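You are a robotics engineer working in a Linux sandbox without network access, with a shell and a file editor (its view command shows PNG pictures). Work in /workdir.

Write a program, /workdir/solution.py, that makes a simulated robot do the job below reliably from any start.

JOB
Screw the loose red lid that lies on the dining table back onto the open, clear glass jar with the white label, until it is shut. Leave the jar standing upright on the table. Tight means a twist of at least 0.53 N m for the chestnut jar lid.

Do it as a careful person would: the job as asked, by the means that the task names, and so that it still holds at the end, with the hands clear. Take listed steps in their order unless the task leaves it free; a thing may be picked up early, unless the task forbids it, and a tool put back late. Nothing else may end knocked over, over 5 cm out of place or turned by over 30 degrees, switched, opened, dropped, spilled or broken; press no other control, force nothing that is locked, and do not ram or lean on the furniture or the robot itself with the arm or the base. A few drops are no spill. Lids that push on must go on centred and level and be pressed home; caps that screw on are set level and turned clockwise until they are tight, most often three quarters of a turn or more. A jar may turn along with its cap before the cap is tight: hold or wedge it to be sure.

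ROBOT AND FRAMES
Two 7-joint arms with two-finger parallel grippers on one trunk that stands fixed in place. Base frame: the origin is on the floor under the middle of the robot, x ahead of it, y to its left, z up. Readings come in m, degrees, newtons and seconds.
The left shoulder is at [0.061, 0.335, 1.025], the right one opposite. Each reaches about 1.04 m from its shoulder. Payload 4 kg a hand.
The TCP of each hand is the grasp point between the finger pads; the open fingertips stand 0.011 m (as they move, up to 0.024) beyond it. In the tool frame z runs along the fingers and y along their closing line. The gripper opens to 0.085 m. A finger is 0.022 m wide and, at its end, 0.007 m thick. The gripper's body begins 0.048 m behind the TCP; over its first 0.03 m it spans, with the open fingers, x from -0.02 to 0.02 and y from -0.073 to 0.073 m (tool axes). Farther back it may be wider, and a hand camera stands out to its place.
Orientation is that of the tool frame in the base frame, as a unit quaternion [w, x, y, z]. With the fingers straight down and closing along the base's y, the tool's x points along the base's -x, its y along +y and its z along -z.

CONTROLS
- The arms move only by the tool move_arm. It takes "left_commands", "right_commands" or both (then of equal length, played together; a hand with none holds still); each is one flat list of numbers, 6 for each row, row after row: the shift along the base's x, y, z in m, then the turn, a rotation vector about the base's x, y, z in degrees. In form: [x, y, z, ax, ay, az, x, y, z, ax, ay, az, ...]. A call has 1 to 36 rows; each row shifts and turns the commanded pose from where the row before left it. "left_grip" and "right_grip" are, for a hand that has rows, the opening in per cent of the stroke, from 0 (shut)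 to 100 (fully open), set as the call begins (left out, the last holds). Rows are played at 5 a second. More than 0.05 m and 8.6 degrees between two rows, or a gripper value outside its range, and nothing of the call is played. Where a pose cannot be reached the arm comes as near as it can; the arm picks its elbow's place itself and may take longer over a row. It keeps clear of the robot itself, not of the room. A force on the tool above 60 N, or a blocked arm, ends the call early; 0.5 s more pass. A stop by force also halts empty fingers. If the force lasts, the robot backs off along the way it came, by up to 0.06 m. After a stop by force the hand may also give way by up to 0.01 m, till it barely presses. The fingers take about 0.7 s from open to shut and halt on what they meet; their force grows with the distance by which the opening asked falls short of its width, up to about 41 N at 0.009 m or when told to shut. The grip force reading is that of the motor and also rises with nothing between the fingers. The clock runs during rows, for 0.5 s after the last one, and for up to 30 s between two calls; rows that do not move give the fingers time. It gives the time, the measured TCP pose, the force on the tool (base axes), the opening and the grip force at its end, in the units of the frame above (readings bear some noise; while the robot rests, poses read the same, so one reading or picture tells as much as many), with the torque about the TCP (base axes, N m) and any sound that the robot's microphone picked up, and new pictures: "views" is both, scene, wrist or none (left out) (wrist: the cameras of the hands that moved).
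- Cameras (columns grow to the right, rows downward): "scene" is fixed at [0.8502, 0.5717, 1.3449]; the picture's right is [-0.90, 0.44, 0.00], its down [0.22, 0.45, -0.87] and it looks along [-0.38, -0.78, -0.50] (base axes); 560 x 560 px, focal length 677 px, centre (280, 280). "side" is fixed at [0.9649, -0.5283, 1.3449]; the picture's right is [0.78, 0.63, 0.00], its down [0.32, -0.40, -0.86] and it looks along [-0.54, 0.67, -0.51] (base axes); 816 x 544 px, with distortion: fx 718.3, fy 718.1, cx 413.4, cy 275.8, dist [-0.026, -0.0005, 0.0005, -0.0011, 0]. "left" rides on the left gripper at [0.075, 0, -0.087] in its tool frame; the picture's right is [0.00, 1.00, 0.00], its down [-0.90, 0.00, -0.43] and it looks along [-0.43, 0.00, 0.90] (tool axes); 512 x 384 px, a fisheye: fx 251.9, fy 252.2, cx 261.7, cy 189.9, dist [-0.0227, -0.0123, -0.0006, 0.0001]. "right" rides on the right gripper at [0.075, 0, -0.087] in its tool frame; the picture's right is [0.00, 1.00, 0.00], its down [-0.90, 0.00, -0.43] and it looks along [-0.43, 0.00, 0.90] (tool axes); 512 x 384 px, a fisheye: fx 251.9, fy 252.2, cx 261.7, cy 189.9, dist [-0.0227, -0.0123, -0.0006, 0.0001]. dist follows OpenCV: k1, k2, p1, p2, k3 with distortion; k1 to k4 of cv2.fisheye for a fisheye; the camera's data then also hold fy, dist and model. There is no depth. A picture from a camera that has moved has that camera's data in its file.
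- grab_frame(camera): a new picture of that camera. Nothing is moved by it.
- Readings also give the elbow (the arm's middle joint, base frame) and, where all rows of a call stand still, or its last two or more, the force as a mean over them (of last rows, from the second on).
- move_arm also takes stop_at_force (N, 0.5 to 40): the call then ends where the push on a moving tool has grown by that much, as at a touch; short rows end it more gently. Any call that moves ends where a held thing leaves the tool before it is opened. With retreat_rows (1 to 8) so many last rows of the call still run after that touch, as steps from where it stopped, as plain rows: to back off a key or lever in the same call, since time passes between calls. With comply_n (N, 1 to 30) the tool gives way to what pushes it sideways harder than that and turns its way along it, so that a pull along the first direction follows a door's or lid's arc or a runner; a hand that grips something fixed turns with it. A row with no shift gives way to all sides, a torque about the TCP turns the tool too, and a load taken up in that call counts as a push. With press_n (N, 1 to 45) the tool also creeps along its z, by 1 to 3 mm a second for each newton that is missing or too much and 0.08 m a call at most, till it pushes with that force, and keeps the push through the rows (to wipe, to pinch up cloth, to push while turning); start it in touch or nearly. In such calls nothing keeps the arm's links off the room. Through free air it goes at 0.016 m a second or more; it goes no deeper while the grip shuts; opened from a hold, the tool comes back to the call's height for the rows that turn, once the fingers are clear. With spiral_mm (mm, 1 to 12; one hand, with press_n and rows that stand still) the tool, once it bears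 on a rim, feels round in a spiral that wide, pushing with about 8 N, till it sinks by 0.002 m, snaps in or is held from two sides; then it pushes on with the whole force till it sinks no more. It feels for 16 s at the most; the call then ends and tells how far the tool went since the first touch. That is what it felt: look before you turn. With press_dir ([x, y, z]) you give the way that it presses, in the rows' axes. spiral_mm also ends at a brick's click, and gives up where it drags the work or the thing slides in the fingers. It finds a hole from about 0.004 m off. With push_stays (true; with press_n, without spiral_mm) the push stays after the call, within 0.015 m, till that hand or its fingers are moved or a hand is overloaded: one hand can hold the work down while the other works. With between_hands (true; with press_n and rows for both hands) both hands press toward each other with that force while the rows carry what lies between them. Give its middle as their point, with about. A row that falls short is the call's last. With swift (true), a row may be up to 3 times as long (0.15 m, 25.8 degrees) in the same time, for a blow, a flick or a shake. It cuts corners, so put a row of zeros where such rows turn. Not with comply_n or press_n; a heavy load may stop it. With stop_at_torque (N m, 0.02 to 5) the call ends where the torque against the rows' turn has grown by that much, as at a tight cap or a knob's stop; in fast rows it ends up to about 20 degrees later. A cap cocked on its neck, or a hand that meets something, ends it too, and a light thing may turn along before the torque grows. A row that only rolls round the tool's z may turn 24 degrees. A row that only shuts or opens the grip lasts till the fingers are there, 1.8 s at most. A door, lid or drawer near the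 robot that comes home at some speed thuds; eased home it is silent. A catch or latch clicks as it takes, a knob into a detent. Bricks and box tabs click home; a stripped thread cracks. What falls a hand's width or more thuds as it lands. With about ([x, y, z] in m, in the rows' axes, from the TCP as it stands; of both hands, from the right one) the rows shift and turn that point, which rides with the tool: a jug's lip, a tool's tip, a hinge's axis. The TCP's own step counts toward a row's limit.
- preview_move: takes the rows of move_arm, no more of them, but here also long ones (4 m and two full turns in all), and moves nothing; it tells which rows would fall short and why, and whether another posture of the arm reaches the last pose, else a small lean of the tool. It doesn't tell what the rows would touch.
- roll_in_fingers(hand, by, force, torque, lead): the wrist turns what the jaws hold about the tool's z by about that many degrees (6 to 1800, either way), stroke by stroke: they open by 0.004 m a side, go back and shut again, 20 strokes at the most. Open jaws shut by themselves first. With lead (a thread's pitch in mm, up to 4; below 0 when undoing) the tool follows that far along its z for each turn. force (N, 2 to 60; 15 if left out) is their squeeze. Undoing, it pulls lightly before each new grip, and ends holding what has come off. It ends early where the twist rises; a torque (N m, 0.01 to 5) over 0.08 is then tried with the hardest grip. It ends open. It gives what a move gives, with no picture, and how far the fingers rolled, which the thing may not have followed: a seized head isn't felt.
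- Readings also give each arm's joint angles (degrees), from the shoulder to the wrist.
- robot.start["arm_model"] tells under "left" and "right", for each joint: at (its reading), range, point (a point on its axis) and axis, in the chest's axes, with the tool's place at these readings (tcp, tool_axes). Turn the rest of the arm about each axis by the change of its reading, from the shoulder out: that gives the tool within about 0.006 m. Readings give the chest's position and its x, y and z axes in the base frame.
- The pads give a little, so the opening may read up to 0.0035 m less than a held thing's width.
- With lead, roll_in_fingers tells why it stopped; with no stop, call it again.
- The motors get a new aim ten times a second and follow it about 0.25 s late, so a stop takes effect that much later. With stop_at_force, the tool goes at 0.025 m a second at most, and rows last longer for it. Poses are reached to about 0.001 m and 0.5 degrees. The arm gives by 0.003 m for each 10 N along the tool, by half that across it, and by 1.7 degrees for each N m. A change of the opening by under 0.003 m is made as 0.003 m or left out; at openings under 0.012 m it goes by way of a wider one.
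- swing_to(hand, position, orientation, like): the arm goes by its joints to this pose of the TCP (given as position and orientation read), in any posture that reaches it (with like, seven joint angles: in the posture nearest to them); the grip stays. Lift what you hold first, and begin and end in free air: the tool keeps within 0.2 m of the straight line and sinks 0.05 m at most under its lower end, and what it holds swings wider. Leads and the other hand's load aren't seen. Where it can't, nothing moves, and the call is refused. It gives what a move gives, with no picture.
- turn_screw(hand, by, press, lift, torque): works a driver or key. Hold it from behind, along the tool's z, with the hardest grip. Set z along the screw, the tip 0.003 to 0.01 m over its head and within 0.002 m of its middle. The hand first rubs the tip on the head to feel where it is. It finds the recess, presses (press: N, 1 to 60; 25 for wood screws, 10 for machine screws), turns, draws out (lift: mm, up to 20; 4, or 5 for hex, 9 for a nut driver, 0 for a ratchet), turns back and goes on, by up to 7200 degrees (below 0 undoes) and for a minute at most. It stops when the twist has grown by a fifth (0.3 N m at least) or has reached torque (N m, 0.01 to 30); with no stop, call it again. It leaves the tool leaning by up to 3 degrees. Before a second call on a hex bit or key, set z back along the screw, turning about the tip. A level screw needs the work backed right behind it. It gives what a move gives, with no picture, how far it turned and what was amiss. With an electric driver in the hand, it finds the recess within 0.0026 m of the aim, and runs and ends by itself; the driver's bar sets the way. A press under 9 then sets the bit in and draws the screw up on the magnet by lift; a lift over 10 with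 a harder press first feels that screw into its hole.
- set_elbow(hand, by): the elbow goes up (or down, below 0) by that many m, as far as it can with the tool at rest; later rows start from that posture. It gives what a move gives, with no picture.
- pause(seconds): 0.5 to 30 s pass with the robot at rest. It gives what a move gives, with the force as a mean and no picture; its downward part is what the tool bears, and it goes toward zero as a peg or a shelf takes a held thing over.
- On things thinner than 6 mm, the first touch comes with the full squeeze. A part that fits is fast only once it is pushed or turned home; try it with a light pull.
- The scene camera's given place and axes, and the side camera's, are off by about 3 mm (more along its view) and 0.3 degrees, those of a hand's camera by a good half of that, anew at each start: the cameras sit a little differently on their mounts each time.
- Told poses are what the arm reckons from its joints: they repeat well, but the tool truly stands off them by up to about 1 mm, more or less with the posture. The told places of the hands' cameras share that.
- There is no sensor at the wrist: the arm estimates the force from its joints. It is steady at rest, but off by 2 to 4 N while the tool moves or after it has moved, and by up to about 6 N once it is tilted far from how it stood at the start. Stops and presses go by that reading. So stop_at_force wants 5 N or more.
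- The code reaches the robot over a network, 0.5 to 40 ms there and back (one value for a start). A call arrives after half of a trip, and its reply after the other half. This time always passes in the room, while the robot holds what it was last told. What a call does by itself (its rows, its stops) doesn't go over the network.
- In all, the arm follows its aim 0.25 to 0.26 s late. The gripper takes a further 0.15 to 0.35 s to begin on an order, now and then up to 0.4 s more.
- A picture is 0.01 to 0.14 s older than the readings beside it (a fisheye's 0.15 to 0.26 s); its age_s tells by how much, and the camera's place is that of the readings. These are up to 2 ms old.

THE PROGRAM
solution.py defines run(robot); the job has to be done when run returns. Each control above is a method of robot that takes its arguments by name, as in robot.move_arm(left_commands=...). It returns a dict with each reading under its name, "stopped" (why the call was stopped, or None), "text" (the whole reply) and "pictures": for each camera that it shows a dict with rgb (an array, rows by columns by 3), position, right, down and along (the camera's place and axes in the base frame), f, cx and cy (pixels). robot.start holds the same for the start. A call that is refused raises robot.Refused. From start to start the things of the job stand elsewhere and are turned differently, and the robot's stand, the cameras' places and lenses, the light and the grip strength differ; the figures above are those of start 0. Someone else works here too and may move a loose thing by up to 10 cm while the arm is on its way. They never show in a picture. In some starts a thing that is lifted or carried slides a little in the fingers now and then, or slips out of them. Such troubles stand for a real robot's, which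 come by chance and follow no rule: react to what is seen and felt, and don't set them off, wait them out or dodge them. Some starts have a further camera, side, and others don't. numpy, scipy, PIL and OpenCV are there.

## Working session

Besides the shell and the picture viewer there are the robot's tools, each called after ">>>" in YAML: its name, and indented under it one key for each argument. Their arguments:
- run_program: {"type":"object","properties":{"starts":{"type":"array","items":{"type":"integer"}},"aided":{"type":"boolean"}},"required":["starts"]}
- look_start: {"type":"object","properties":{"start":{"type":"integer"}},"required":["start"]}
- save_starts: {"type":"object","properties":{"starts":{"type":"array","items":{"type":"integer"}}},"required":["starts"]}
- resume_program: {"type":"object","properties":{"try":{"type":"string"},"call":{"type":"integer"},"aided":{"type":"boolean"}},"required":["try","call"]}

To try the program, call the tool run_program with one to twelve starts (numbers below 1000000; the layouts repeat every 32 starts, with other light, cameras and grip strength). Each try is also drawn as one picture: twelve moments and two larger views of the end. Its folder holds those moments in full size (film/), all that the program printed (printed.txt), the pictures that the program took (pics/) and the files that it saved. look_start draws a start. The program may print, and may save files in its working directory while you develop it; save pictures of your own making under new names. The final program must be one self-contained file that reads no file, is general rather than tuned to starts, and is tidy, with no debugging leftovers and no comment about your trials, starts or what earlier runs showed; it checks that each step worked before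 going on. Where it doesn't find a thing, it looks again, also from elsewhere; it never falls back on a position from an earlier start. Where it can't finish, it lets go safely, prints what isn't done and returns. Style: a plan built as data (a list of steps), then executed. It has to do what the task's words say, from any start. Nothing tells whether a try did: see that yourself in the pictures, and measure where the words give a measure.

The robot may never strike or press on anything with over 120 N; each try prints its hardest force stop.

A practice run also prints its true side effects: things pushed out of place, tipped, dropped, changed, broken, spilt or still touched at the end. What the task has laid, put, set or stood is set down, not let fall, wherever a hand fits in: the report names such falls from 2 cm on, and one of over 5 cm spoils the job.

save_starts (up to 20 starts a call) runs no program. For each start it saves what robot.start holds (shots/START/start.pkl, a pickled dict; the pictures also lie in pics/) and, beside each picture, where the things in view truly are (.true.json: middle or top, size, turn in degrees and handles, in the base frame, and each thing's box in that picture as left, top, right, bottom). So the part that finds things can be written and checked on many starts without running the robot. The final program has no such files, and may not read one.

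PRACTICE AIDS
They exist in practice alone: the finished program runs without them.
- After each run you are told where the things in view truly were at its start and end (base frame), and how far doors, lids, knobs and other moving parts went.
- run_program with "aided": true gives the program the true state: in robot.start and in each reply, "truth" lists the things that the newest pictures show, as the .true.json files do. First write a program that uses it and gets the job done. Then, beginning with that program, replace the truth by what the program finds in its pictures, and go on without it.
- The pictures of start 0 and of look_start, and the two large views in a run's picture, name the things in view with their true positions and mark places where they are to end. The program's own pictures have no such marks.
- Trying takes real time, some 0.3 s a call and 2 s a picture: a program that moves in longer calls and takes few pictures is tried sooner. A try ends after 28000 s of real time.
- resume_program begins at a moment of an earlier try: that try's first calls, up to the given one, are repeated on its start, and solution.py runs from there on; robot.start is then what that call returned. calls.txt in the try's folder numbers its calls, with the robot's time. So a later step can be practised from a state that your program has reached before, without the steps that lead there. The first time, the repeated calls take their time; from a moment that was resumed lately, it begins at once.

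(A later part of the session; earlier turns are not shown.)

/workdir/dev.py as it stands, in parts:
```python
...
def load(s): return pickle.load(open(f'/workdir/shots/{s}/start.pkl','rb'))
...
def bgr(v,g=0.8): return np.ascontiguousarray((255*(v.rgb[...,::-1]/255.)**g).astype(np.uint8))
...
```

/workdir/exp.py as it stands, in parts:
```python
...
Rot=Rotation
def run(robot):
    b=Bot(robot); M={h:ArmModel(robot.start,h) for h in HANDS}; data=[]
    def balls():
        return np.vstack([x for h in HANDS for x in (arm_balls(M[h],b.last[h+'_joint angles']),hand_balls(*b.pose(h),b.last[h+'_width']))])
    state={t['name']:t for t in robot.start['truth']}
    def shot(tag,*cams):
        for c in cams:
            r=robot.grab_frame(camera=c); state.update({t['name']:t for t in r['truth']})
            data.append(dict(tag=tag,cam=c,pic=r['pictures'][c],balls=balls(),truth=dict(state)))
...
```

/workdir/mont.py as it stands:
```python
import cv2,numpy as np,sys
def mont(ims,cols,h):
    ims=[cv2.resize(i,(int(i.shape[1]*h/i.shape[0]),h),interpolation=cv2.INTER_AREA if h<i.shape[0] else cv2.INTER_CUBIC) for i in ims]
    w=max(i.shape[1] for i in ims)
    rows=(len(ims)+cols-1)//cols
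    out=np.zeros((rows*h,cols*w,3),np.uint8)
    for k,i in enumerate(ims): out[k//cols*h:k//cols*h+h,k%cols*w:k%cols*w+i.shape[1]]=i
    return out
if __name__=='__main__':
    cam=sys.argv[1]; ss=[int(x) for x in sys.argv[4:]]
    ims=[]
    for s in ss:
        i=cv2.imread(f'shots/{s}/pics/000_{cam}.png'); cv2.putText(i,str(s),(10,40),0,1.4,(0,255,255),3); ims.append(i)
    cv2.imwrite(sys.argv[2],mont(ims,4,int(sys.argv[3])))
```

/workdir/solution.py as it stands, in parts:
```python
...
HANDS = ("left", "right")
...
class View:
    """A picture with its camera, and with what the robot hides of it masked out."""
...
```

>>> run_program:
  starts: [1,3,7,11,15,21,24,28]
  aided: true

```text
start 1: the program ran to its end; ended at 31 s after 22 calls; force stops 0; side effects: none; picture: runs/010_start1/film.png
truly, at the start (base frame, m): chestnut jar middle [0.831, 0.093, 0.8], turned 61.0 degrees
truly, at the end (base frame, m): chestnut jar middle [0.843, 0.035, 0.8], turned 63.0 degrees; chestnut jar lid middle [0.707, 0.071, 0.757], turned -45.0 degrees; cartridge lock lever middle [0.851, 0.254, 0.808], slid to 0.0 (shut 0.0, open 0.024); table stove knob middle [0.902, 0.209, 0.798], turned to 0.0 degrees (shut 0.0, open 140.0); side dish middle [0.969, 0.078, 0.762], turned -45.0 degrees; noodle pot middle [0.886, 0.43, 0.902], turned -45.0 degrees; table gas stove middle [0.919, 0.396, 0.806], turned -45.0 degrees; cartridge cover middle [1.013, 0.319, 0.842], turned to -0.0 degrees (shut 0.0, open 110.0); tea cup middle [1.071, 0.174, 0.781], turned -45.0 degrees; brass bowl middle [1.096, -0.007, 0.778], turned -45.0 degrees
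truly, parts that move: cartridge lock lever slides from 0 (shut) to 24 (open) mm: 0 at the start, 0 to 0 on the way, 0 at the end; table stove knob turns from 0 (shut) to 140 (open) degrees: 0 at the start, 0 to 0 on the way, 0 at the end; cartridge cover turns from 0 (shut) to 110 (open) degrees: -0 at the start, -0 to -0 on the way, -0 at the end
swing t=8.4 r p=[0.5411, -0.229, 0.9951] z=[0.631 0.14 ] hd=12.6 F=[-0.2, -0.1, -1.3] T=[0.07, 0.05, -0.12] w=0.0853  
swing t=18.5 l p=[0.5028, 0.1528, 0.9954] z=[ 0.598 -0.242] hd=-22.2 F=[-0.3, 2.0, -0.1] T=[0.02, -0.19, -0.07] w=0.0853  
 t=22.6 r p=[0.6969, 0.0174, 0.9256] z=[0.671 0.372] hd=29.0 F=[0.2, -0.1, -0.7] T=[-0.06, 0.06, -0.06] w=0.0853  
 t=24.6 r p=[0.7199, 0.0316, 0.8662] z=[0.791 0.44 ] hd=29.0 F=[0.0, -0.7, -0.4] T=[0.06, 0.1, -0.09] w=0.0853  
 t=25.5 r p=[0.7627, 0.0556, 0.8382] z=[0.843 0.469] hd=29.1 F=[0.2, 0.6, -0.2] T=[-0.13, 0.05, -0.2] w=0.0853  
MOVED [ 0.012 -0.058  0.   ]
 t=27.7 r p=[0.696, -0.0459, 0.9389] z=[0.672 0.37 ] hd=29.0 F=[1.2, 0.0, 0.3] T=[0.1, 0.16, 0.02] w=0.0853  
 t=29.8 l p=[0.6611, 0.0876, 0.9202] z=[-0.004  0.001] hd=-22.3 F=[-0.4, -0.4, 1.8] T=[0.19, -0.09, -0.02] w=0.0853  
 t=30.7 l p=[0.6896, 0.076, 0.8794] z=[-0.004  0.001] hd=-22.3 F=[0.1, -0.3, -0.1] T=[0.27, -0.07, 0.1] w=0.0853

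start 3: the program ran to its end; ended at 28 s after 22 calls; force stops 0; side effects: none; picture: runs/010_start3/film.png
truly, at the start (base frame, m): chestnut jar middle [0.974, -0.065, 0.8], turned -178.0 degrees
truly, at the end (base frame, m): chestnut jar middle [0.974, -0.065, 0.8], turned -178.0 degrees; chestnut jar lid middle [0.742, 0.106, 0.757], turned -45.0 degrees; cartridge lock lever middle [0.887, 0.289, 0.808], slid to 0.0 (shut 0.0, open 0.024); table stove knob middle [0.937, 0.245, 0.798], turned to 0.0 degrees (shut 0.0, open 140.0); side dish middle [1.004, 0.114, 0.762], turned -45.0 degrees; brass bowl middle [1.131, 0.029, 0.778], turned -45.0 degrees; table gas stove middle [0.954, 0.432, 0.806], turned -45.0 degrees; noodle pot middle [0.921, 0.465, 0.902], turned -45.0 degrees; cartridge cover middle [1.048, 0.355, 0.842], turned to -0.0 degrees (shut 0.0, open 110.0); tea cup middle [1.107, 0.209, 0.781], turned -45.0 degrees
truly, parts that move: cartridge lock lever slides from 0 (shut) to 24 (open) mm: 0 at the start, 0 to 0 on the way, 0 at the end; table stove knob turns from 0 (shut) to 140 (open) degrees: 0 at the start, 0 to 0 on the way, 0 at the end; cartridge cover turns from 0 (shut) to 110 (open) degrees: -0 at the start, -0 to -0 on the way, -0 at the end
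swing t=8.7 r p=[0.5765, -0.2007, 0.9953] z=[0.619 0.16 ] hd=14.5 F=[2.1, -1.4, -0.9] T=[0.31, 0.0, 0.22] w=0.0852  
swing t=18.1 l p=[0.5313, 0.1761, 0.9947] z=[ 0.606 -0.205] hd=-18.7 F=[0.7, -1.0, 3.1] T=[0.12, 0.34, 0.06] w=0.0852  
 t=21.1 r p=[0.8272, -0.108, 0.9261] z=[0.733 0.22 ] hd=16.7 F=[1.9, -4.0, 0.1] T=[0.25, -0.15, 0.33] w=0.0852  
 t=22.3 r p=[0.8529, -0.1011, 0.8671] z=[0.869 0.259] hd=16.6 F=[2.6, -3.1, -0.5] T=[0.29, -0.21, 0.46] w=0.0852  
 t=23.5 r p=[0.9, -0.0867, 0.838] z=[0.927 0.276] hd=16.6 F=[1.2, -4.9, -1.5] T=[0.2, -0.29, 0.78] w=0.0852  
 t=24.9 r p=[0.8131, -0.1135, 0.9395] z=[0.737 0.213] hd=16.2 F=[3.0, -4.0, 0.4] T=[0.48, 0.19, 0.45] w=0.0852  
 t=27.1 l p=[0.6937, 0.121, 0.9147] z=[-0.005 -0.003] hd=-18.6 F=[0.3, 0.0, -1.3] T=[-0.05, -0.01, 0.23] w=0.0852  
 t=28.0 l p=[0.7216, 0.1113, 0.8759] z=[-0.003 -0.004] hd=-18.6 F=[1.0, 1.2, 0.6] T=[-0.13, 0.12, 0.13] w=0.0852

start 7: the program ran to its end; ended at 28 s after 22 calls; force stops 0; side effects: none; picture: runs/010_start7/film.png
truly, at the start (base frame, m): chestnut jar middle [0.684, -0.053, 0.8], turned 157.0 degrees
truly, at the end (base frame, m): chestnut jar middle [0.761, -0.078, 0.8], turned 156.0 degrees; chestnut jar lid middle [0.742, 0.036, 0.757], turned -45.0 degrees; cartridge lock lever middle [0.887, 0.218, 0.808], slid to 0.0 (shut 0.0, open 0.024); table stove knob middle [0.937, 0.174, 0.798], turned to 0.0 degrees (shut 0.0, open 140.0); side dish middle [1.004, 0.043, 0.762], turned -45.0 degrees; table gas stove middle [0.954, 0.361, 0.806], turned -45.0 degrees; noodle pot middle [0.921, 0.394, 0.902], turned -45.0 degrees; cartridge cover middle [1.048, 0.284, 0.842], turned to -0.0 degrees (shut 0.0, open 110.0); tea cup middle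 [1.107, 0.138, 0.781], turned -45.0 degrees; brass bowl middle [1.131, -0.042, 0.778], turned -45.0 degrees; gas cartridge middle [1.057, 0.293, 0.799], turned -45.0 degrees
truly, parts that move: cartridge lock lever slides from 0 (shut) to 24 (open) mm: 0 at the start, 0 to 0 on the way, 0 at the end; table stove knob turns from 0 (shut) to 140 (open) degrees: 0 at the start, 0 to 0 on the way, 0 at the end; cartridge cover turns from 0 (shut) to 110 (open) degrees: -0 at the start, -0 to -0 on the way, -0 at the end
swing t=8.3 r p=[0.5739, -0.2509, 0.9951] z=[0.636 0.105] hd=9.4 F=[-1.4, 0.0, 1.3] T=[-0.16, -0.12, 0.21] w=0.0851  
swing t=17.2 l p=[0.5394, 0.1243, 0.9958] z=[ 0.587 -0.26 ] hd=-23.8 F=[-1.4, -0.1, -1.1] T=[-0.03, -0.33, -0.07] w=0.0851  
 t=19.7 r p=[0.5438, -0.1156, 0.9252] z=[0.698 0.312] hd=24.1 F=[-2.7, 1.7, 1.5] T=[-0.39, -0.09, -0.04] w=0.0851  
 t=21.2 r p=[0.5684, -0.105, 0.8668] z=[0.825 0.372] hd=24.4 F=[-3.6, -1.1, 2.8] T=[-0.19, 0.15, 0.13] w=0.0851  
 t=22.2 r p=[0.6131, -0.0851, 0.8376] z=[0.879 0.398] hd=24.4 F=[-3.4, -1.0, 2.8] T=[-0.17, 0.14, 0.3] w=0.0851  
MOVED [ 0.056 -0.018  0.   ]
 t=24.0 r p=[0.5858, -0.1406, 0.9389] z=[0.701 0.314] hd=24.3 F=[-1.2, -0.4, 1.7] T=[-0.07, 0.14, 0.31] w=0.0851  
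 t=26.5 l p=[0.6966, 0.0546, 0.9167] z=[ 0.002 -0.   ] hd=-23.7 F=[0.2, 0.8, 0.3] T=[-0.14, 0.17, -0.01] w=0.0851  
 t=27.7 l p=[0.7243, 0.0424, 0.8762] z=[ 0.156 -0.07 ] hd=-23.8 F=[-0.4, -0.2, -0.2] T=[0.0, 0.06, -0.01] w=0.0851

start 11: the program ran to its end; ended at 26 s after 22 calls; force stops 0; side effects: none; picture: runs/010_start11/film.png
truly, at the start (base frame, m): chestnut jar middle [0.492, -0.528, 0.8], turned 141.0 degrees; chestnut jar lid middle [0.5, -0.4, 0.757], turned -90.0 degrees; side dish middle [0.69, -0.58, 0.762], turned -90.0 degrees; table stove knob middle [0.735, -0.44, 0.798], turned to 0.0 degrees (shut 0.0, open 140.0); cartridge lock lever middle [0.731, -0.373, 0.808], slid to 0.0 (shut 0.0, open 0.024)
truly, at the end (base frame, m): chestnut jar middle [0.492, -0.528, 0.8], turned 141.0 degrees; chestnut jar lid middle [0.5, -0.4, 0.757], turned -90.0 degrees; cartridge lock lever middle [0.731, -0.373, 0.808], slid to 0.0 (shut 0.0, open 0.024); table stove knob middle [0.735, -0.44, 0.798], turned to 0.0 degrees (shut 0.0, open 140.0); side dish middle [0.69, -0.58, 0.762], turned -90.0 degrees; brass bowl middle [0.72, -0.73, 0.778], turned -90.0 degrees; table gas stove middle [0.88, -0.32, 0.806], turned -90.0 degrees; noodle pot middle [0.88, -0.273, 0.902], turned -90.0 degrees; cartridge cover middle [0.891, -0.441, 0.842], turned to -0.0 degrees (shut 0.0, open 110.0); tea cup middle [0.83, -0.585, 0.781], turned -90.0 degrees; gas cartridge middle [0.905, -0.441, 0.799], turned -90.0 degrees; soup bowl middle [0.71, -0.89, 0.781], turned -90.0 degrees
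truly, parts that move: table stove knob turns from 0 (shut) to 140 (open) degrees: 0 at the start, 0 to 0 on the way, 0 at the end; cartridge lock lever slides from 0 (shut) to 24 (open) mm: 0 at the start, 0 to 0 on the way, 0 at the end; cartridge cover turns from 0 (shut) to 110 (open) degrees: -0 at the start, -0 to -0 on the way, -0 at the end
swing t=5.3 r p=[0.3639, -0.5308, 0.9953] z=[ 0.542 -0.351] hd=-32.8 F=[0.4, 0.8, -0.7] T=[-0.1, 0.12, -0.06] w=0.0852  
swing t=14.0 l p=[0.3871, -0.2099, 0.9949] z=[ 0.325 -0.553] hd=-59.3 F=[0.3, -3.7, -0.2] T=[0.27, -0.22, 0.02] w=0.0852  
 t=18.6 r p=[0.3841, -0.6372, 0.9258] z=[0.539 0.542] hd=45.2 F=[1.1, 2.3, -1.6] T=[-0.2, 0.04, -0.02] w=0.0852  
 t=19.7 r p=[0.4025, -0.6185, 0.8661] z=[0.644 0.64 ] hd=44.9 F=[3.0, 2.2, -1.8] T=[-0.03, 0.06, 0.0] w=0.0852  
 t=21.4 r p=[0.4372, -0.5831, 0.8371] z=[0.684 0.681] hd=44.8 F=[2.9, 4.2, -2.0] T=[0.24, -0.23, -0.14] w=0.0852  
 t=22.9 r p=[0.3731, -0.6475, 0.9385] z=[0.543 0.539] hd=44.7 F=[2.2, 1.9, -0.4] T=[-0.04, 0.21, 0.18] w=0.0852  
 t=24.9 l p=[0.475, -0.3574, 0.9165] z=[ 0.171 -0.293] hd=-59.4 F=[0.5, -1.3, -0.6] T=[-0.01, 0.17, -0.01] w=0.0852  
 t=26.1 l p=[0.4899, -0.3823, 0.8761] z=[ 0.251 -0.43 ] hd=-59.4 F=[-1.1, -3.7, -0.9] T=[0.35, -0.19, 0.23] w=0.0852

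start 15: the program ran to its end; ended at 27 s after 22 calls; force stops 0; side effects: none; picture: runs/010_start15/film.png
truly, at the start (base frame, m): chestnut jar middle [0.818, -0.078, 0.8], turned -2.0 degrees; chestnut jar lid middle [0.742, 0.106, 0.757], turned -45.0 degrees
truly, at the end (base frame, m): chestnut jar middle [0.818, -0.078, 0.8], turned -2.0 degrees; chestnut jar lid middle [0.742, 0.106, 0.757], turned -45.0 degrees; cartridge lock lever middle [0.887, 0.289, 0.808], slid to 0.0 (shut 0.0, open 0.024); table stove knob middle [0.937, 0.245, 0.798], turned to 0.0 degrees (shut 0.0, open 140.0); side dish middle [1.004, 0.114, 0.762], turned -45.0 degrees; noodle pot middle [0.921, 0.465, 0.902], turned -45.0 degrees; table gas stove middle [0.954, 0.432, 0.806], turned -45.0 degrees; cartridge cover middle [1.048, 0.355, 0.842], turned to -0.0 degrees (shut 0.0, open 110.0); tea cup middle [1.107, 0.209, 0.781], turned -45.0 degrees; brass bowl middle [1.131, 0.029, 0.778], turned -45.0 degrees; gas cartridge middle [1.057, 0.364, 0.799], turned -45.0 degrees
truly, parts that move: cartridge lock lever slides from 0 (shut) to 24 (open) mm: 0 at the start, 0 to 0 on the way, 0 at the end; table stove knob turns from 0 (shut) to 140 (open) degrees: 0 at the start, 0 to 0 on the way, 0 at the end; cartridge cover turns from 0 (shut) to 110 (open) degrees: -0 at the start, -0 to -0 on the way, -0 at the end
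swing t=8.5 r p=[0.5824, -0.1998, 0.9952] z=[0.623 0.161] hd=14.5 F=[0.4, 1.3, -0.2] T=[-0.35, 0.47, -0.11] w=0.0852  
swing t=17.5 l p=[0.5367, 0.1757, 0.9949] z=[ 0.607 -0.204] hd=-18.6 F=[-1.2, -2.0, -0.7] T=[0.18, -0.05, -0.07] w=0.0852  
 t=19.9 r p=[0.673, -0.1267, 0.9256] z=[0.722 0.246] hd=18.8 F=[-0.7, 1.2, -0.1] T=[-0.28, 0.37, -0.26] w=0.0852  
 t=21.2 r p=[0.6976, -0.1186, 0.866] z=[0.857 0.294] hd=18.9 F=[-0.4, -0.9, -1.8] T=[-0.18, 0.29, 0.05] w=0.0852  
 t=22.3 r p=[0.7445, -0.1026, 0.8371] z=[0.913 0.314] hd=18.9 F=[0.9, 0.8, -1.6] T=[-0.33, 0.39, -0.2] w=0.0852  
 t=23.9 r p=[0.6581, -0.1324, 0.9387] z=[0.725 0.249] hd=18.8 F=[0.0, 0.4, -1.1] T=[-0.21, 0.4, 0.03] w=0.0852  
 t=26.1 l p=[0.6999, 0.1228, 0.9245] z=[ 0. -0.] hd=-18.4 F=[0.5, -1.9, -0.9] T=[0.21, -0.08, -0.31] w=0.0852  
 t=27.2 l p=[0.7283, 0.1133, 0.8849] z=[ 0.163 -0.054] hd=-18.2 F=[1.0, -1.4, -1.4] T=[0.14, 0.12, -0.17] w=0.0852

start 21: the program ran to its end; ended at 27 s after 22 calls; force stops 0; side effects: none; picture: runs/010_start21/film.png
truly, at the start (base frame, m): chestnut jar middle [0.89, -0.159, 0.8], turned -150.0 degrees; chestnut jar lid middle [0.742, 0.106, 0.757], turned -45.0 degrees
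truly, at the end (base frame, m): chestnut jar middle [0.89, -0.159, 0.8], turned -150.0 degrees; chestnut jar lid middle [0.742, 0.106, 0.757], turned -45.0 degrees; cartridge lock lever middle [0.887, 0.289, 0.808], slid to 0.0 (shut 0.0, open 0.024); table stove knob middle [0.937, 0.245, 0.798], turned to 0.0 degrees (shut 0.0, open 140.0); side dish middle [1.004, 0.114, 0.762], turned -45.0 degrees; table gas stove middle [0.954, 0.432, 0.806], turned -45.0 degrees; noodle pot middle [0.921, 0.465, 0.902], turned -45.0 degrees; cartridge cover middle [1.048, 0.355, 0.842], turned to -0.0 degrees (shut 0.0, open 110.0); tea cup middle [1.107, 0.209, 0.781], turned -45.0 degrees; brass bowl middle [1.131, 0.029, 0.778], turned -45.0 degrees; gas cartridge middle [1.057, 0.364, 0.799], turned -45.0 degrees
truly, parts that move: cartridge lock lever slides from 0 (shut) to 24 (open) mm: 0 at the start, 0 to 0 on the way, 0 at the end; table stove knob turns from 0 (shut) to 140 (open) degrees: 0 at the start, 0 to 0 on the way, 0 at the end; cartridge cover turns from 0 (shut) to 110 (open) degrees: -0 at the start, -0 to -0 on the way, -0 at the end
swing t=8.7 r p=[0.5727, -0.2014, 0.995] z=[0.623 0.161] hd=14.5 F=[-0.4, 0.6, 3.5] T=[-0.22, 0.26, 0.02] w=0.0853  
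swing t=17.3 l p=[0.5275, 0.1762, 0.995] z=[ 0.609 -0.202] hd=-18.7 F=[-0.1, 1.2, 0.7] T=[-0.27, 0.05, -0.14] w=0.0853  
 t=19.9 r p=[0.7402, -0.1903, 0.9263] z=[0.751 0.163] hd=12.1 F=[-0.6, 0.0, 4.0] T=[-0.18, 0.3, -0.17] w=0.0853  
 t=21.2 r p=[0.7655, -0.1856, 0.866] z=[0.887 0.188] hd=12.0 F=[1.7, -0.5, 4.3] T=[-0.2, 0.71, 0.07] w=0.0853  
 t=22.1 r p=[0.8146, -0.1748, 0.8379] z=[0.945 0.2  ] hd=11.9 F=[0.0, -0.5, 4.4] T=[-0.4, 0.55, 0.05] w=0.0853  
 t=23.7 r p=[0.7253, -0.194, 0.9392] z=[0.75  0.158] hd=12.1 F=[-0.4, 0.0, 3.7] T=[-0.1, 0.35, -0.01] w=0.0853  
 t=25.7 l p=[0.6914, 0.1206, 0.92] z=[0.002 0.002] hd=-18.9 F=[0.3, 0.9, 0.5] T=[-0.08, 0.14, 0.01] w=0.0853  
 t=26.6 l p=[0.7191, 0.1116, 0.8783] z=[0.001 0.004] hd=-18.9 F=[-0.4, -0.3, 0.4] T=[0.06, 0.08, 0.1] w=0.0853

start 24: the program ran to its end; ended at 27 s after 22 calls; force stops 0; side effects: none; picture: runs/010_start24/film.png
truly, at the start (base frame, m): chestnut jar middle [0.856, -0.294, 0.8], turned -120.0 degrees; chestnut jar lid middle [0.672, 0.036, 0.757], turned -45.0 degrees
truly, at the end (base frame, m): chestnut jar middle [0.952, -0.311, 0.8], turned -119.0 degrees; chestnut jar lid middle [0.672, 0.036, 0.757], turned -45.0 degrees; cartridge lock lever middle [0.816, 0.218, 0.808], slid to 0.0 (shut 0.0, open 0.024); table stove knob middle [0.867, 0.174, 0.798], turned to 0.0 degrees (shut 0.0, open 140.0); side dish middle [0.933, 0.043, 0.762], turned -45.0 degrees; table gas stove middle [0.884, 0.361, 0.806], turned -45.0 degrees; noodle pot middle [0.851, 0.394, 0.902], turned -45.0 degrees; cartridge cover middle [0.977, 0.284, 0.842], turned to -0.0 degrees (shut 0.0, open 110.0); tea cup middle [1.036, 0.138, 0.781], turned -45.0 degrees; brass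 bowl middle [1.061, -0.042, 0.778], turned -45.0 degrees; gas cartridge middle [0.986, 0.293, 0.799], turned -45.0 degrees
truly, parts that move: cartridge lock lever slides from 0 (shut) to 24 (open) mm: 0 at the start, 0 to 0 on the way, 0 at the end; table stove knob turns from 0 (shut) to 140 (open) degrees: 0 at the start, 0 to 0 on the way, 0 at the end; cartridge cover turns from 0 (shut) to 110 (open) degrees: -0 at the start, -0 to -0 on the way, -0 at the end
swing t=8.6 r p=[0.5026, -0.2537, 0.995] z=[0.628 0.113] hd=10.2 F=[-1.8, -0.8, -1.8] T=[0.3, -0.44, 0.07] w=0.0853  
swing t=17.2 l p=[0.4713, 0.1321, 0.9949] z=[ 0.576 -0.281] hd=-26.1 F=[0.3, 0.1, 0.8] T=[-0.08, 0.15, -0.03] w=0.0853  
 t=20.0 r p=[0.7035, -0.3007, 0.9256] z=[0.765 0.034] hd=2.6 F=[-0.3, -1.5, -2.0] T=[0.39, -0.28, 0.16] w=0.0853  
 t=21.5 r p=[0.729, -0.3002, 0.8659] z=[0.904 0.046] hd=2.8 F=[-0.3, -1.8, -2.0] T=[0.36, -0.36, 0.02] w=0.0853  
 t=22.5 r p=[0.7786, -0.2975, 0.8379] z=[0.965 0.049] hd=2.8 F=[-1.3, 0.3, -1.5] T=[0.44, -0.19, 0.1] w=0.0853  
MOVED [ 0.06 -0.01  0.  ]
 t=24.2 r p=[0.7471, -0.3118, 0.9388] z=[0.769 0.036] hd=2.7 F=[0.1, -0.1, -1.5] T=[0.23, -0.17, 0.04] w=0.0853  
 t=26.1 l p=[0.6262, 0.0568, 0.9178] z=[ 0.002 -0.   ] hd=-26.2 F=[-0.2, 0.9, 0.5] T=[-0.18, -0.07, -0.06] w=0.0853  
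 t=27.2 l p=[0.6531, 0.0438, 0.877] z=[ 0.002 -0.   ] hd=-26.2 F=[1.3, 1.4, -0.1] T=[-0.2, 0.25, -0.14] w=0.0853

start 28: the program ran to its end; ended at 27 s after 22 calls; force stops 0; side effects: none; picture: runs/010_start28/film.png
truly, at the start (base frame, m): chestnut jar middle [0.889, -0.112, 0.8], turned -83.0 degrees; chestnut jar lid middle [0.742, 0.106, 0.757], turned -45.0 degrees
truly, at the end (base frame, m): chestnut jar middle [0.889, -0.112, 0.8], turned -83.0 degrees; chestnut jar lid middle [0.742, 0.106, 0.757], turned -45.0 degrees; cartridge lock lever middle [0.887, 0.289, 0.808], slid to 0.0 (shut 0.0, open 0.024); table stove knob middle [0.937, 0.244, 0.798], turned to 0.0 degrees (shut 0.0, open 140.0); side dish middle [1.004, 0.113, 0.762], turned -45.0 degrees; table gas stove middle [0.955, 0.431, 0.806], turned -45.0 degrees; noodle pot middle [0.921, 0.465, 0.902], turned -45.0 degrees; tea cup middle [1.107, 0.209, 0.781], turned -45.0 degrees; cartridge cover middle [1.048, 0.354, 0.842], turned to -0.0 degrees (shut 0.0, open 110.0); brass bowl middle [1.131, 0.028, 0.778], turned -45.0 degrees; gas cartridge middle [1.057, 0.364, 0.799], turned -45.0 degrees
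truly, parts that move: cartridge lock lever slides from 0 (shut) to 24 (open) mm: 0 at the start, 0 to 0 on the way, 0 at the end; table stove knob turns from 0 (shut) to 140 (open) degrees: 0 at the start, 0 to 0 on the way, 0 at the end; cartridge cover turns from 0 (shut) to 110 (open) degrees: -0 at the start, -0 to -0 on the way, -0 at the end
swing t=8.2 r p=[0.5768, -0.2025, 0.9949] z=[0.621 0.158] hd=14.4 F=[-0.1, -0.1, 1.3] T=[0.0, -0.08, 0.17] w=0.0853  
swing t=17.2 l p=[0.5316, 0.1741, 0.9948] z=[ 0.61  -0.206] hd=-18.8 F=[2.2, -0.5, 0.2] T=[0.09, 0.13, -0.04] w=0.0853  
 t=19.7 r p=[0.7417, -0.1516, 0.9253] z=[0.736 0.2  ] hd=15.1 F=[-1.1, -1.5, 1.0] T=[0.11, -0.2, 0.2] w=0.0853  
 t=21.1 r p=[0.7663, -0.144, 0.8666] z=[0.874 0.234] hd=15.1 F=[-0.4, -0.9, 0.3] T=[0.08, -0.23, 0.12] w=0.0853  
 t=22.0 r p=[0.8143, -0.1324, 0.8386] z=[0.934 0.251] hd=15.1 F=[-1.1, -1.2, 0.0] T=[0.07, -0.35, 0.12] w=0.0853  
 t=23.5 r p=[0.7261, -0.1555, 0.9387] z=[0.74  0.193] hd=14.8 F=[-2.3, -0.9, 1.5] T=[0.07, -0.26, 0.18] w=0.0853  
 t=25.6 l p=[0.6936, 0.1185, 0.9148] z=[-0.005 -0.003] hd=-18.8 F=[0.3, -0.4, 0.0] T=[0.12, -0.01, 0.07] w=0.0853  
 t=26.5 l p=[0.7222, 0.1081, 0.8756] z=[-0.003 -0.004] hd=-18.8 F=[1.2, 0.0, 0.6] T=[-0.07, 0.19, 0.01] w=0.0853
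```

```bash
cd /workdir; ls runs/*/data.pkl; grep -h -e MOVED -e REFUSED runs/01*/printed.txt
```

```text
runs/010_start1/data.pkl
runs/010_start11/data.pkl
runs/010_start15/data.pkl
runs/010_start21/data.pkl
runs/010_start24/data.pkl
runs/010_start28/data.pkl
runs/010_start3/data.pkl
runs/010_start7/data.pkl
MOVED [ 0.012 -0.058  0.   ]
MOVED [ 0.06 -0.01  0.  ]
MOVED [ 0.056 -0.018  0.   ]
```

```bash
cd /workdir
sed -i 's/^def run(robot):/def print(*a): open("log.txt","a").write(" ".join(map(str,a))+"\\n")\ndef run(robot):/' exp.py; cat src/[a-d]_*.py explib.py exp.py > solution.py
python3 - <<'E'
from dev import *
ims=[]
for s in (24,28,11):
    for d in pickle.load(open(f'runs/010_start{s}/data.pkl','rb')):
        if d['cam'] in HANDS and (d['tag'],d['cam']) in (('s1','right'),('s1','left'),('c1','right'),('c3','right')):
            ims.append(bgr(View(d['cam'],d['pic'],[])))
cv2.imwrite('view/a.png',mont(ims,4,360))
E
```

```text
(no output)
```

>>> run_program:
  starts: [34,36,37,41,45,48,52,55,57,59,61,62]
  aided: true

```text
start 34: the program ran to its end; ended at 27 s after 22 calls; force stops 0; side effects: none; picture: runs/011_start34/film.png
truly, at the start (base frame, m): chestnut jar middle [0.761, -0.086, 0.8], turned 151.0 degrees
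truly, at the end (base frame, m): chestnut jar middle [0.761, -0.086, 0.8], turned 151.0 degrees; chestnut jar lid middle [0.742, 0.036, 0.757], turned -45.0 degrees; cartridge lock lever middle [0.887, 0.218, 0.808], slid to 0.0 (shut 0.0, open 0.024); table stove knob middle [0.937, 0.174, 0.798], turned to 0.0 degrees (shut 0.0, open 140.0); side dish middle [1.004, 0.043, 0.762], turned -45.0 degrees; table gas stove middle [0.954, 0.361, 0.806], turned -45.0 degrees; noodle pot middle [0.921, 0.394, 0.902], turned -45.0 degrees; cartridge cover middle [1.048, 0.284, 0.842], turned to -0.0 degrees (shut 0.0, open 110.0); tea cup middle [1.107, 0.138, 0.781], turned -45.0 degrees; brass bowl middle [1.131, -0.042, 0.778], turned -45.0 degrees; gas cartridge middle [1.057, 0.293, 0.799], turned -45.0 degrees
truly, parts that move: cartridge lock lever slides from 0 (shut) to 24 (open) mm: 0 at the start, 0 to 0 on the way, 0 at the end; table stove knob turns from 0 (shut) to 140 (open) degrees: 0 at the start, 0 to 0 on the way, 0 at the end; cartridge cover turns from 0 (shut) to 110 (open) degrees: -0 at the start, -0 to -0 on the way, -0 at the end

start 36: the program ran to its end; ended at 26 s after 22 calls; force stops 0; side effects: nut jar was pushed out of place; picture: runs/011_start36/film.png
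truly, at the start (base frame, m): chestnut jar middle [0.932, -0.063, 0.8], turned -58.0 degrees; chestnut jar lid middle [0.672, 0.106, 0.757], turned -45.0 degrees
truly, at the end (base frame, m): chestnut jar middle [0.861, -0.049, 0.8], turned -52.0 degrees; chestnut jar lid middle [0.672, 0.106, 0.757], turned -45.0 degrees; cartridge lock lever middle [0.816, 0.289, 0.808], slid to 0.0 (shut 0.0, open 0.024); table stove knob middle [0.866, 0.245, 0.798], turned to 0.0 degrees (shut 0.0, open 140.0); side dish middle [0.933, 0.114, 0.762], turned -45.0 degrees; brass bowl middle [1.061, 0.029, 0.778], turned -45.0 degrees; table gas stove middle [0.884, 0.432, 0.806], turned -45.0 degrees; noodle pot middle [0.851, 0.465, 0.902], turned -45.0 degrees; cartridge cover middle [0.977, 0.355, 0.842], turned to -0.0 degrees (shut 0.0, open 110.0); tea cup middle [1.036, 0.209, 0.781], turned -45.0 degrees; gas cartridge middle [0.986, 0.364, 0.799], turned -45.0 degrees
truly, parts that move: cartridge lock lever slides from 0 (shut) to 24 (open) mm: 0 at the start, 0 to 0 on the way, 0 at the end; table stove knob turns from 0 (shut) to 140 (open) degrees: 0 at the start, 0 to 0 on the way, 0 at the end; cartridge cover turns from 0 (shut) to 110 (open) degrees: -0 at the start, -0 to -0 on the way, -0 at the end

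start 37: the program ran to its end; ended at 27 s after 22 calls; force stops 0; side effects: none; picture: runs/011_start37/film.png
truly, at the start (base frame, m): chestnut jar middle [0.849, -0.191, 0.8], turned -15.0 degrees
truly, at the end (base frame, m): chestnut jar middle [0.849, -0.191, 0.8], turned -15.0 degrees; chestnut jar lid middle [0.707, 0.071, 0.757], turned -45.0 degrees; cartridge lock lever middle [0.851, 0.254, 0.808], slid to 0.0 (shut 0.0, open 0.024); table stove knob middle [0.902, 0.209, 0.798], turned to 0.0 degrees (shut 0.0, open 140.0); side dish middle [0.969, 0.078, 0.762], turned -45.0 degrees; table gas stove middle [0.919, 0.396, 0.806], turned -45.0 degrees; noodle pot middle [0.886, 0.43, 0.902], turned -45.0 degrees; cartridge cover middle [1.013, 0.319, 0.842], turned to -0.0 degrees (shut 0.0, open 110.0); tea cup middle [1.071, 0.174, 0.781], turned -45.0 degrees; brass bowl middle [1.096, -0.007, 0.778], turned -45.0 degrees; gas cartridge middle [1.022, 0.329, 0.799], turned -45.0 degrees
truly, parts that move: cartridge lock lever slides from 0 (shut) to 24 (open) mm: 0 at the start, 0 to 0 on the way, 0 at the end; table stove knob turns from 0 (shut) to 140 (open) degrees: 0 at the start, 0 to 0 on the way, 0 at the end; cartridge cover turns from 0 (shut) to 110 (open) degrees: -0 at the start, -0 to -0 on the way, -0 at the end

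start 41: the program ran to its end; ended at 28 s after 22 calls; force stops 0; side effects: none; picture: runs/011_start41/film.png
truly, at the start (base frame, m): chestnut jar middle [0.962, -0.25, 0.8], turned 67.0 degrees; chestnut jar lid middle [0.707, 0.071, 0.757], turned -45.0 degrees
truly, at the end (base frame, m): chestnut jar middle [0.962, -0.25, 0.8], turned 67.0 degrees; chestnut jar lid middle [0.707, 0.071, 0.757], turned -45.0 degrees; cartridge lock lever middle [0.851, 0.254, 0.808], slid to 0.0 (shut 0.0, open 0.024); table stove knob middle [0.902, 0.209, 0.798], turned to 0.0 degrees (shut 0.0, open 140.0); side dish middle [0.969, 0.078, 0.762], turned -45.0 degrees; table gas stove middle [0.919, 0.396, 0.806], turned -45.0 degrees; noodle pot middle [0.886, 0.43, 0.902], turned -45.0 degrees; cartridge cover middle [1.013, 0.319, 0.842], turned to -0.0 degrees (shut 0.0, open 110.0); tea cup middle [1.071, 0.174, 0.781], turned -45.0 degrees; brass bowl middle [1.096, -0.007, 0.778], turned -45.0 degrees; gas cartridge middle [1.022, 0.329, 0.799], turned -45.0 degrees
truly, parts that move: cartridge lock lever slides from 0 (shut) to 24 (open) mm: 0 at the start, 0 to 0 on the way, 0 at the end; table stove knob turns from 0 (shut) to 140 (open) degrees: 0 at the start, 0 to 0 on the way, 0 at the end; cartridge cover turns from 0 (shut) to 110 (open) degrees: -0 at the start, -0 to -0 on the way, -0 at the end

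start 45: the program ran to its end; ended at 26 s after 22 calls; force stops 0; side effects: none; picture: runs/011_start45/film.png
truly, at the start (base frame, m): chestnut jar middle [0.884, -0.258, 0.8], turned 62.0 degrees
truly, at the end (base frame, m): chestnut jar middle [0.884, -0.258, 0.8], turned 62.0 degrees; chestnut jar lid middle [0.707, 0.0, 0.757], turned -45.0 degrees; cartridge lock lever middle [0.851, 0.183, 0.808], slid to 0.0 (shut 0.0, open 0.024); table stove knob middle [0.902, 0.139, 0.798], turned to 0.0 degrees (shut 0.0, open 140.0); side dish middle [0.969, 0.007, 0.762], turned -45.0 degrees; table gas stove middle [0.919, 0.326, 0.806], turned -45.0 degrees; noodle pot middle [0.886, 0.359, 0.902], turned -45.0 degrees; cartridge cover middle [1.013, 0.249, 0.842], turned to -0.0 degrees (shut 0.0, open 110.0); tea cup middle [1.071, 0.103, 0.781], turned -45.0 degrees; brass bowl middle [1.096, -0.077, 0.778], turned -45.0 degrees; gas cartridge middle [1.022, 0.258, 0.799], turned -45.0 degrees
truly, parts that move: cartridge lock lever slides from 0 (shut) to 24 (open) mm: 0 at the start, 0 to 0 on the way, 0 at the end; table stove knob turns from 0 (shut) to 140 (open) degrees: 0 at the start, 0 to 0 on the way, 0 at the end; cartridge cover turns from 0 (shut) to 110 (open) degrees: -0 at the start, -0 to -0 on the way, -0 at the end

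start 48: the program ran to its end; ended at 28 s after 22 calls; force stops 0; side effects: none; picture: runs/011_start48/film.png
truly, at the start (base frame, m): chestnut jar middle [0.827, 0.036, 0.8], turned -115.0 degrees
truly, at the end (base frame, m): chestnut jar middle [0.827, 0.036, 0.8], turned -115.0 degrees; chestnut jar lid middle [0.742, 0.106, 0.757], turned -45.0 degrees; cartridge lock lever middle [0.887, 0.289, 0.808], slid to 0.0 (shut 0.0, open 0.024); table stove knob middle [0.937, 0.245, 0.798], turned to 0.0 degrees (shut 0.0, open 140.0); side dish middle [1.004, 0.114, 0.762], turned -45.0 degrees; table gas stove middle [0.954, 0.432, 0.806], turned -45.0 degrees; noodle pot middle [0.921, 0.465, 0.902], turned -45.0 degrees; tea cup middle [1.107, 0.209, 0.781], turned -45.0 degrees; cartridge cover middle [1.048, 0.355, 0.842], turned to -0.0 degrees (shut 0.0, open 110.0); brass bowl middle [1.131, 0.029, 0.778], turned -45.0 degrees; gas cartridge middle [1.057, 0.364, 0.799], turned -45.0 degrees
truly, parts that move: cartridge lock lever slides from 0 (shut) to 24 (open) mm: 0 at the start, 0 to 0 on the way, 0 at the end; table stove knob turns from 0 (shut) to 140 (open) degrees: 0 at the start, 0 to 0 on the way, 0 at the end; cartridge cover turns from 0 (shut) to 110 (open) degrees: -0 at the start, -0 to -0 on the way, -0 at the end

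start 52: the program ran to its end; ended at 25 s after 22 calls; force stops 0; side effects: none; picture: runs/011_start52/film.png
truly, at the start (base frame, m): chestnut jar middle [0.897, -0.07, 0.8], turned 148.0 degrees; chestnut jar lid middle [0.636, 0.212, 0.757], turned -45.0 degrees
truly, at the end (base frame, m): chestnut jar middle [0.897, -0.07, 0.8], turned 148.0 degrees; chestnut jar lid middle [0.636, 0.212, 0.757], turned -45.0 degrees; cartridge lock lever middle [0.781, 0.395, 0.808], slid to 0.0 (shut 0.0, open 0.024); table stove knob middle [0.831, 0.351, 0.798], turned to 0.0 degrees (shut 0.0, open 140.0); side dish middle [0.898, 0.22, 0.762], turned -45.0 degrees; table gas stove middle [0.848, 0.538, 0.806], turned -45.0 degrees; noodle pot middle [0.815, 0.571, 0.902], turned -45.0 degrees; tea cup middle [1.0, 0.315, 0.781], turned -45.0 degrees; cartridge cover middle [0.942, 0.461, 0.842], turned to -0.0 degrees (shut 0.0, open 110.0); brass bowl middle [1.025, 0.135, 0.778], turned -45.0 degrees; gas cartridge middle [0.951, 0.47, 0.799], turned -45.0 degrees; soup bowl middle [1.131, 0.015, 0.781], turned -45.0 degrees
truly, parts that move: cartridge lock lever slides from 0 (shut) to 24 (open) mm: 0 at the start, 0 to 0 on the way, 0 at the end; table stove knob turns from 0 (shut) to 140 (open) degrees: 0 at the start, 0 to 0 on the way, 0 at the end; cartridge cover turns from 0 (shut) to 110 (open) degrees: -0 at the start, -0 to -0 on the way, -0 at the end

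start 55: the program ran to its end; ended at 26 s after 22 calls; force stops 0; side effects: none; picture: runs/011_start55/film.png
truly, at the start (base frame, m): chestnut jar middle [0.885, -0.174, 0.8], turned 26.0 degrees; chestnut jar lid middle [0.778, 0.071, 0.757], turned -45.0 degrees
truly, at the end (base frame, m): chestnut jar middle [0.885, -0.174, 0.8], turned 26.0 degrees; chestnut jar lid middle [0.778, 0.071, 0.757], turned -45.0 degrees; cartridge lock lever middle [0.922, 0.254, 0.808], slid to 0.0 (shut 0.0, open 0.024); table stove knob middle [0.973, 0.209, 0.798], turned to 0.0 degrees (shut 0.0, open 140.0); side dish middle [1.039, 0.078, 0.762], turned -45.0 degrees; table gas stove middle [0.99, 0.396, 0.806], turned -45.0 degrees; noodle pot middle [0.957, 0.43, 0.902], turned -45.0 degrees; cartridge cover middle [1.083, 0.319, 0.842], turned to -0.0 degrees (shut 0.0, open 110.0); tea cup middle [1.142, 0.174, 0.781], turned -45.0 degrees; brass bowl middle [1.167, -0.007, 0.778], turned -45.0 degrees; gas cartridge middle [1.092, 0.329, 0.799], turned -45.0 degrees
truly, parts that move: cartridge lock lever slides from 0 (shut) to 24 (open) mm: 0 at the start, 0 to 0 on the way, 0 at the end; table stove knob turns from 0 (shut) to 140 (open) degrees: 0 at the start, 0 to 0 on the way, 0 at the end; cartridge cover turns from 0 (shut) to 110 (open) degrees: -0 at the start, -0 to -0 on the way, -0 at the end

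start 57: the program ran to its end; ended at 27 s after 22 calls; force stops 0; side effects: none; picture: runs/011_start57/film.png
truly, at the start (base frame, m): chestnut jar middle [0.883, -0.254, 0.8], turned -45.0 degrees
truly, at the end (base frame, m): chestnut jar middle [0.949, -0.271, 0.8], turned -44.0 degrees; chestnut jar lid middle [0.742, 0.036, 0.757], turned -45.0 degrees; cartridge lock lever middle [0.887, 0.218, 0.808], slid to 0.0 (shut 0.0, open 0.024); table stove knob middle [0.937, 0.174, 0.798], turned to 0.0 degrees (shut 0.0, open 140.0); side dish middle [1.004, 0.043, 0.762], turned -45.0 degrees; table gas stove middle [0.954, 0.361, 0.806], turned -45.0 degrees; noodle pot middle [0.921, 0.394, 0.902], turned -45.0 degrees; cartridge cover middle [1.048, 0.284, 0.842], turned to -0.0 degrees (shut 0.0, open 110.0); tea cup middle [1.107, 0.138, 0.781], turned -45.0 degrees; brass bowl middle [1.131, -0.042, 0.778], turned -45.0 degrees; gas cartridge middle [1.057, 0.293, 0.799], turned -45.0 degrees
truly, parts that move: cartridge lock lever slides from 0 (shut) to 24 (open) mm: 0 at the start, 0 to 0 on the way, 0 at the end; table stove knob turns from 0 (shut) to 140 (open) degrees: 0 at the start, 0 to 0 on the way, 0 at the end; cartridge cover turns from 0 (shut) to 110 (open) degrees: -0 at the start, -0 to -0 on the way, -0 at the end

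start 59: the program ran to its end; ended at 27 s after 22 calls; force stops 0; side effects: none; picture: runs/011_start59/film.png
truly, at the start (base frame, m): chestnut jar middle [0.924, -0.088, 0.8], turned 40.0 degrees; chestnut jar lid middle [0.672, 0.106, 0.757], turned -45.0 degrees; cartridge lock lever middle [0.816, 0.289, 0.808], slid to 0.0 (shut 0.0, open 0.024); table stove knob middle [0.866, 0.245, 0.798], turned to 0.0 degrees (shut 0.0, open 140.0)
truly, at the end (base frame, m): chestnut jar middle [0.853, -0.026, 0.8], turned 33.0 degrees; chestnut jar lid middle [0.672, 0.106, 0.757], turned -45.0 degrees; cartridge lock lever middle [0.816, 0.289, 0.808], slid to 0.0 (shut 0.0, open 0.024); table stove knob middle [0.866, 0.245, 0.798], turned to 0.0 degrees (shut 0.0, open 140.0); side dish middle [0.933, 0.114, 0.762], turned -45.0 degrees; table gas stove middle [0.884, 0.432, 0.806], turned -45.0 degrees; noodle pot middle [0.851, 0.465, 0.902], turned -45.0 degrees; cartridge cover middle [0.977, 0.355, 0.842], turned to -0.0 degrees (shut 0.0, open 110.0); tea cup middle [1.036, 0.209, 0.781], turned -45.0 degrees; brass bowl middle [1.061, 0.029, 0.778], turned -45.0 degrees; gas cartridge middle [0.986, 0.364, 0.799], turned -45.0 degrees
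truly, parts that move: cartridge lock lever slides from 0 (shut) to 24 (open) mm: 0 at the start, 0 to 0 on the way, 0 at the end; table stove knob turns from 0 (shut) to 140 (open) degrees: 0 at the start, 0 to 0 on the way, 0 at the end; cartridge cover turns from 0 (shut) to 110 (open) degrees: -0 at the start, -0 to -0 on the way, -0 at the end

start 61: the program ran to its end; ended at 30 s after 22 calls; force stops 0; side effects: none; picture: runs/011_start61/film.png
truly, at the start (base frame, m): chestnut jar middle [0.824, 0.044, 0.8], turned -93.0 degrees
truly, at the end (base frame, m): chestnut jar middle [0.824, 0.044, 0.8], turned -93.0 degrees; chestnut jar lid middle [0.707, 0.071, 0.757], turned -45.0 degrees; cartridge lock lever middle [0.851, 0.254, 0.808], slid to 0.0 (shut 0.0, open 0.024); table stove knob middle [0.902, 0.209, 0.798], turned to 0.0 degrees (shut 0.0, open 140.0); side dish middle [0.969, 0.078, 0.762], turned -45.0 degrees; table gas stove middle [0.919, 0.396, 0.806], turned -45.0 degrees; noodle pot middle [0.886, 0.43, 0.902], turned -45.0 degrees; cartridge cover middle [1.013, 0.319, 0.842], turned to -0.0 degrees (shut 0.0, open 110.0); tea cup middle [1.071, 0.174, 0.781], turned -45.0 degrees; brass bowl middle [1.096, -0.007, 0.778], turned -45.0 degrees
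truly, parts that move: cartridge lock lever slides from 0 (shut) to 24 (open) mm: 0 at the start, 0 to 0 on the way, 0 at the end; table stove knob turns from 0 (shut) to 140 (open) degrees: 0 at the start, 0 to 0 on the way, 0 at the end; cartridge cover turns from 0 (shut) to 110 (open) degrees: -0 at the start, -0 to -0 on the way, -0 at the end

start 62: the program ran to its end; ended at 28 s after 22 calls; force stops 0; side effects: none; picture: runs/011_start62/film.png
truly, at the start (base frame, m): chestnut jar middle [0.616, -0.35, 0.8], turned -64.0 degrees; chestnut jar lid middle [0.55, 0.05, 0.757], turned -90.0 degrees; soup bowl middle [0.76, -0.44, 0.781], turned -90.0 degrees
truly, at the end (base frame, m): chestnut jar middle [0.616, -0.35, 0.8], turned -64.0 degrees; chestnut jar lid middle [0.55, 0.05, 0.757], turned -90.0 degrees; cartridge lock lever middle [0.781, 0.077, 0.808], slid to 0.0 (shut 0.0, open 0.024); table stove knob middle [0.786, 0.01, 0.798], turned to 0.0 degrees (shut 0.0, open 140.0); side dish middle [0.74, -0.13, 0.762], turned -90.0 degrees; soup bowl middle [0.76, -0.44, 0.781], turned -90.0 degrees; steel chopstick middle [0.79, -0.595, 0.752], turned -90.0 degrees; honey biscuit middle [0.726, -0.69, 0.756], turned -90.0 degrees; steel chopstick middle [0.79, -0.61, 0.752], turned -90.0 degrees; brass bowl middle [0.77, -0.28, 0.778], turned -90.0 degrees; long spoon middle [0.79, -0.55, 0.753], turned -90.0 degrees; honey biscuit middle [0.778, -0.69, 0.756], turned -90.0 degrees; tea cup middle [0.88, -0.135, 0.781], turned -90.0 degrees; cartridge cover middle [0.942, 0.009, 0.842], turned to -0.0 degrees (shut 0.0, open 110.0); table gas stove middle [0.93, 0.13, 0.806], turned -90.0 degrees; noodle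 pot middle [0.93, 0.177, 0.902], turned -90.0 degrees
truly, parts that move: cartridge lock lever slides from 0 (shut) to 24 (open) mm: 0 at the start, 0 to 0 on the way, 0 at the end; table stove knob turns from 0 (shut) to 140 (open) degrees: 0 at the start, 0 to 0 on the way, 0 at the end; cartridge cover turns from 0 (shut) to 110 (open) degrees: -0 at the start, -0 to -0 on the way, -0 at the end
```

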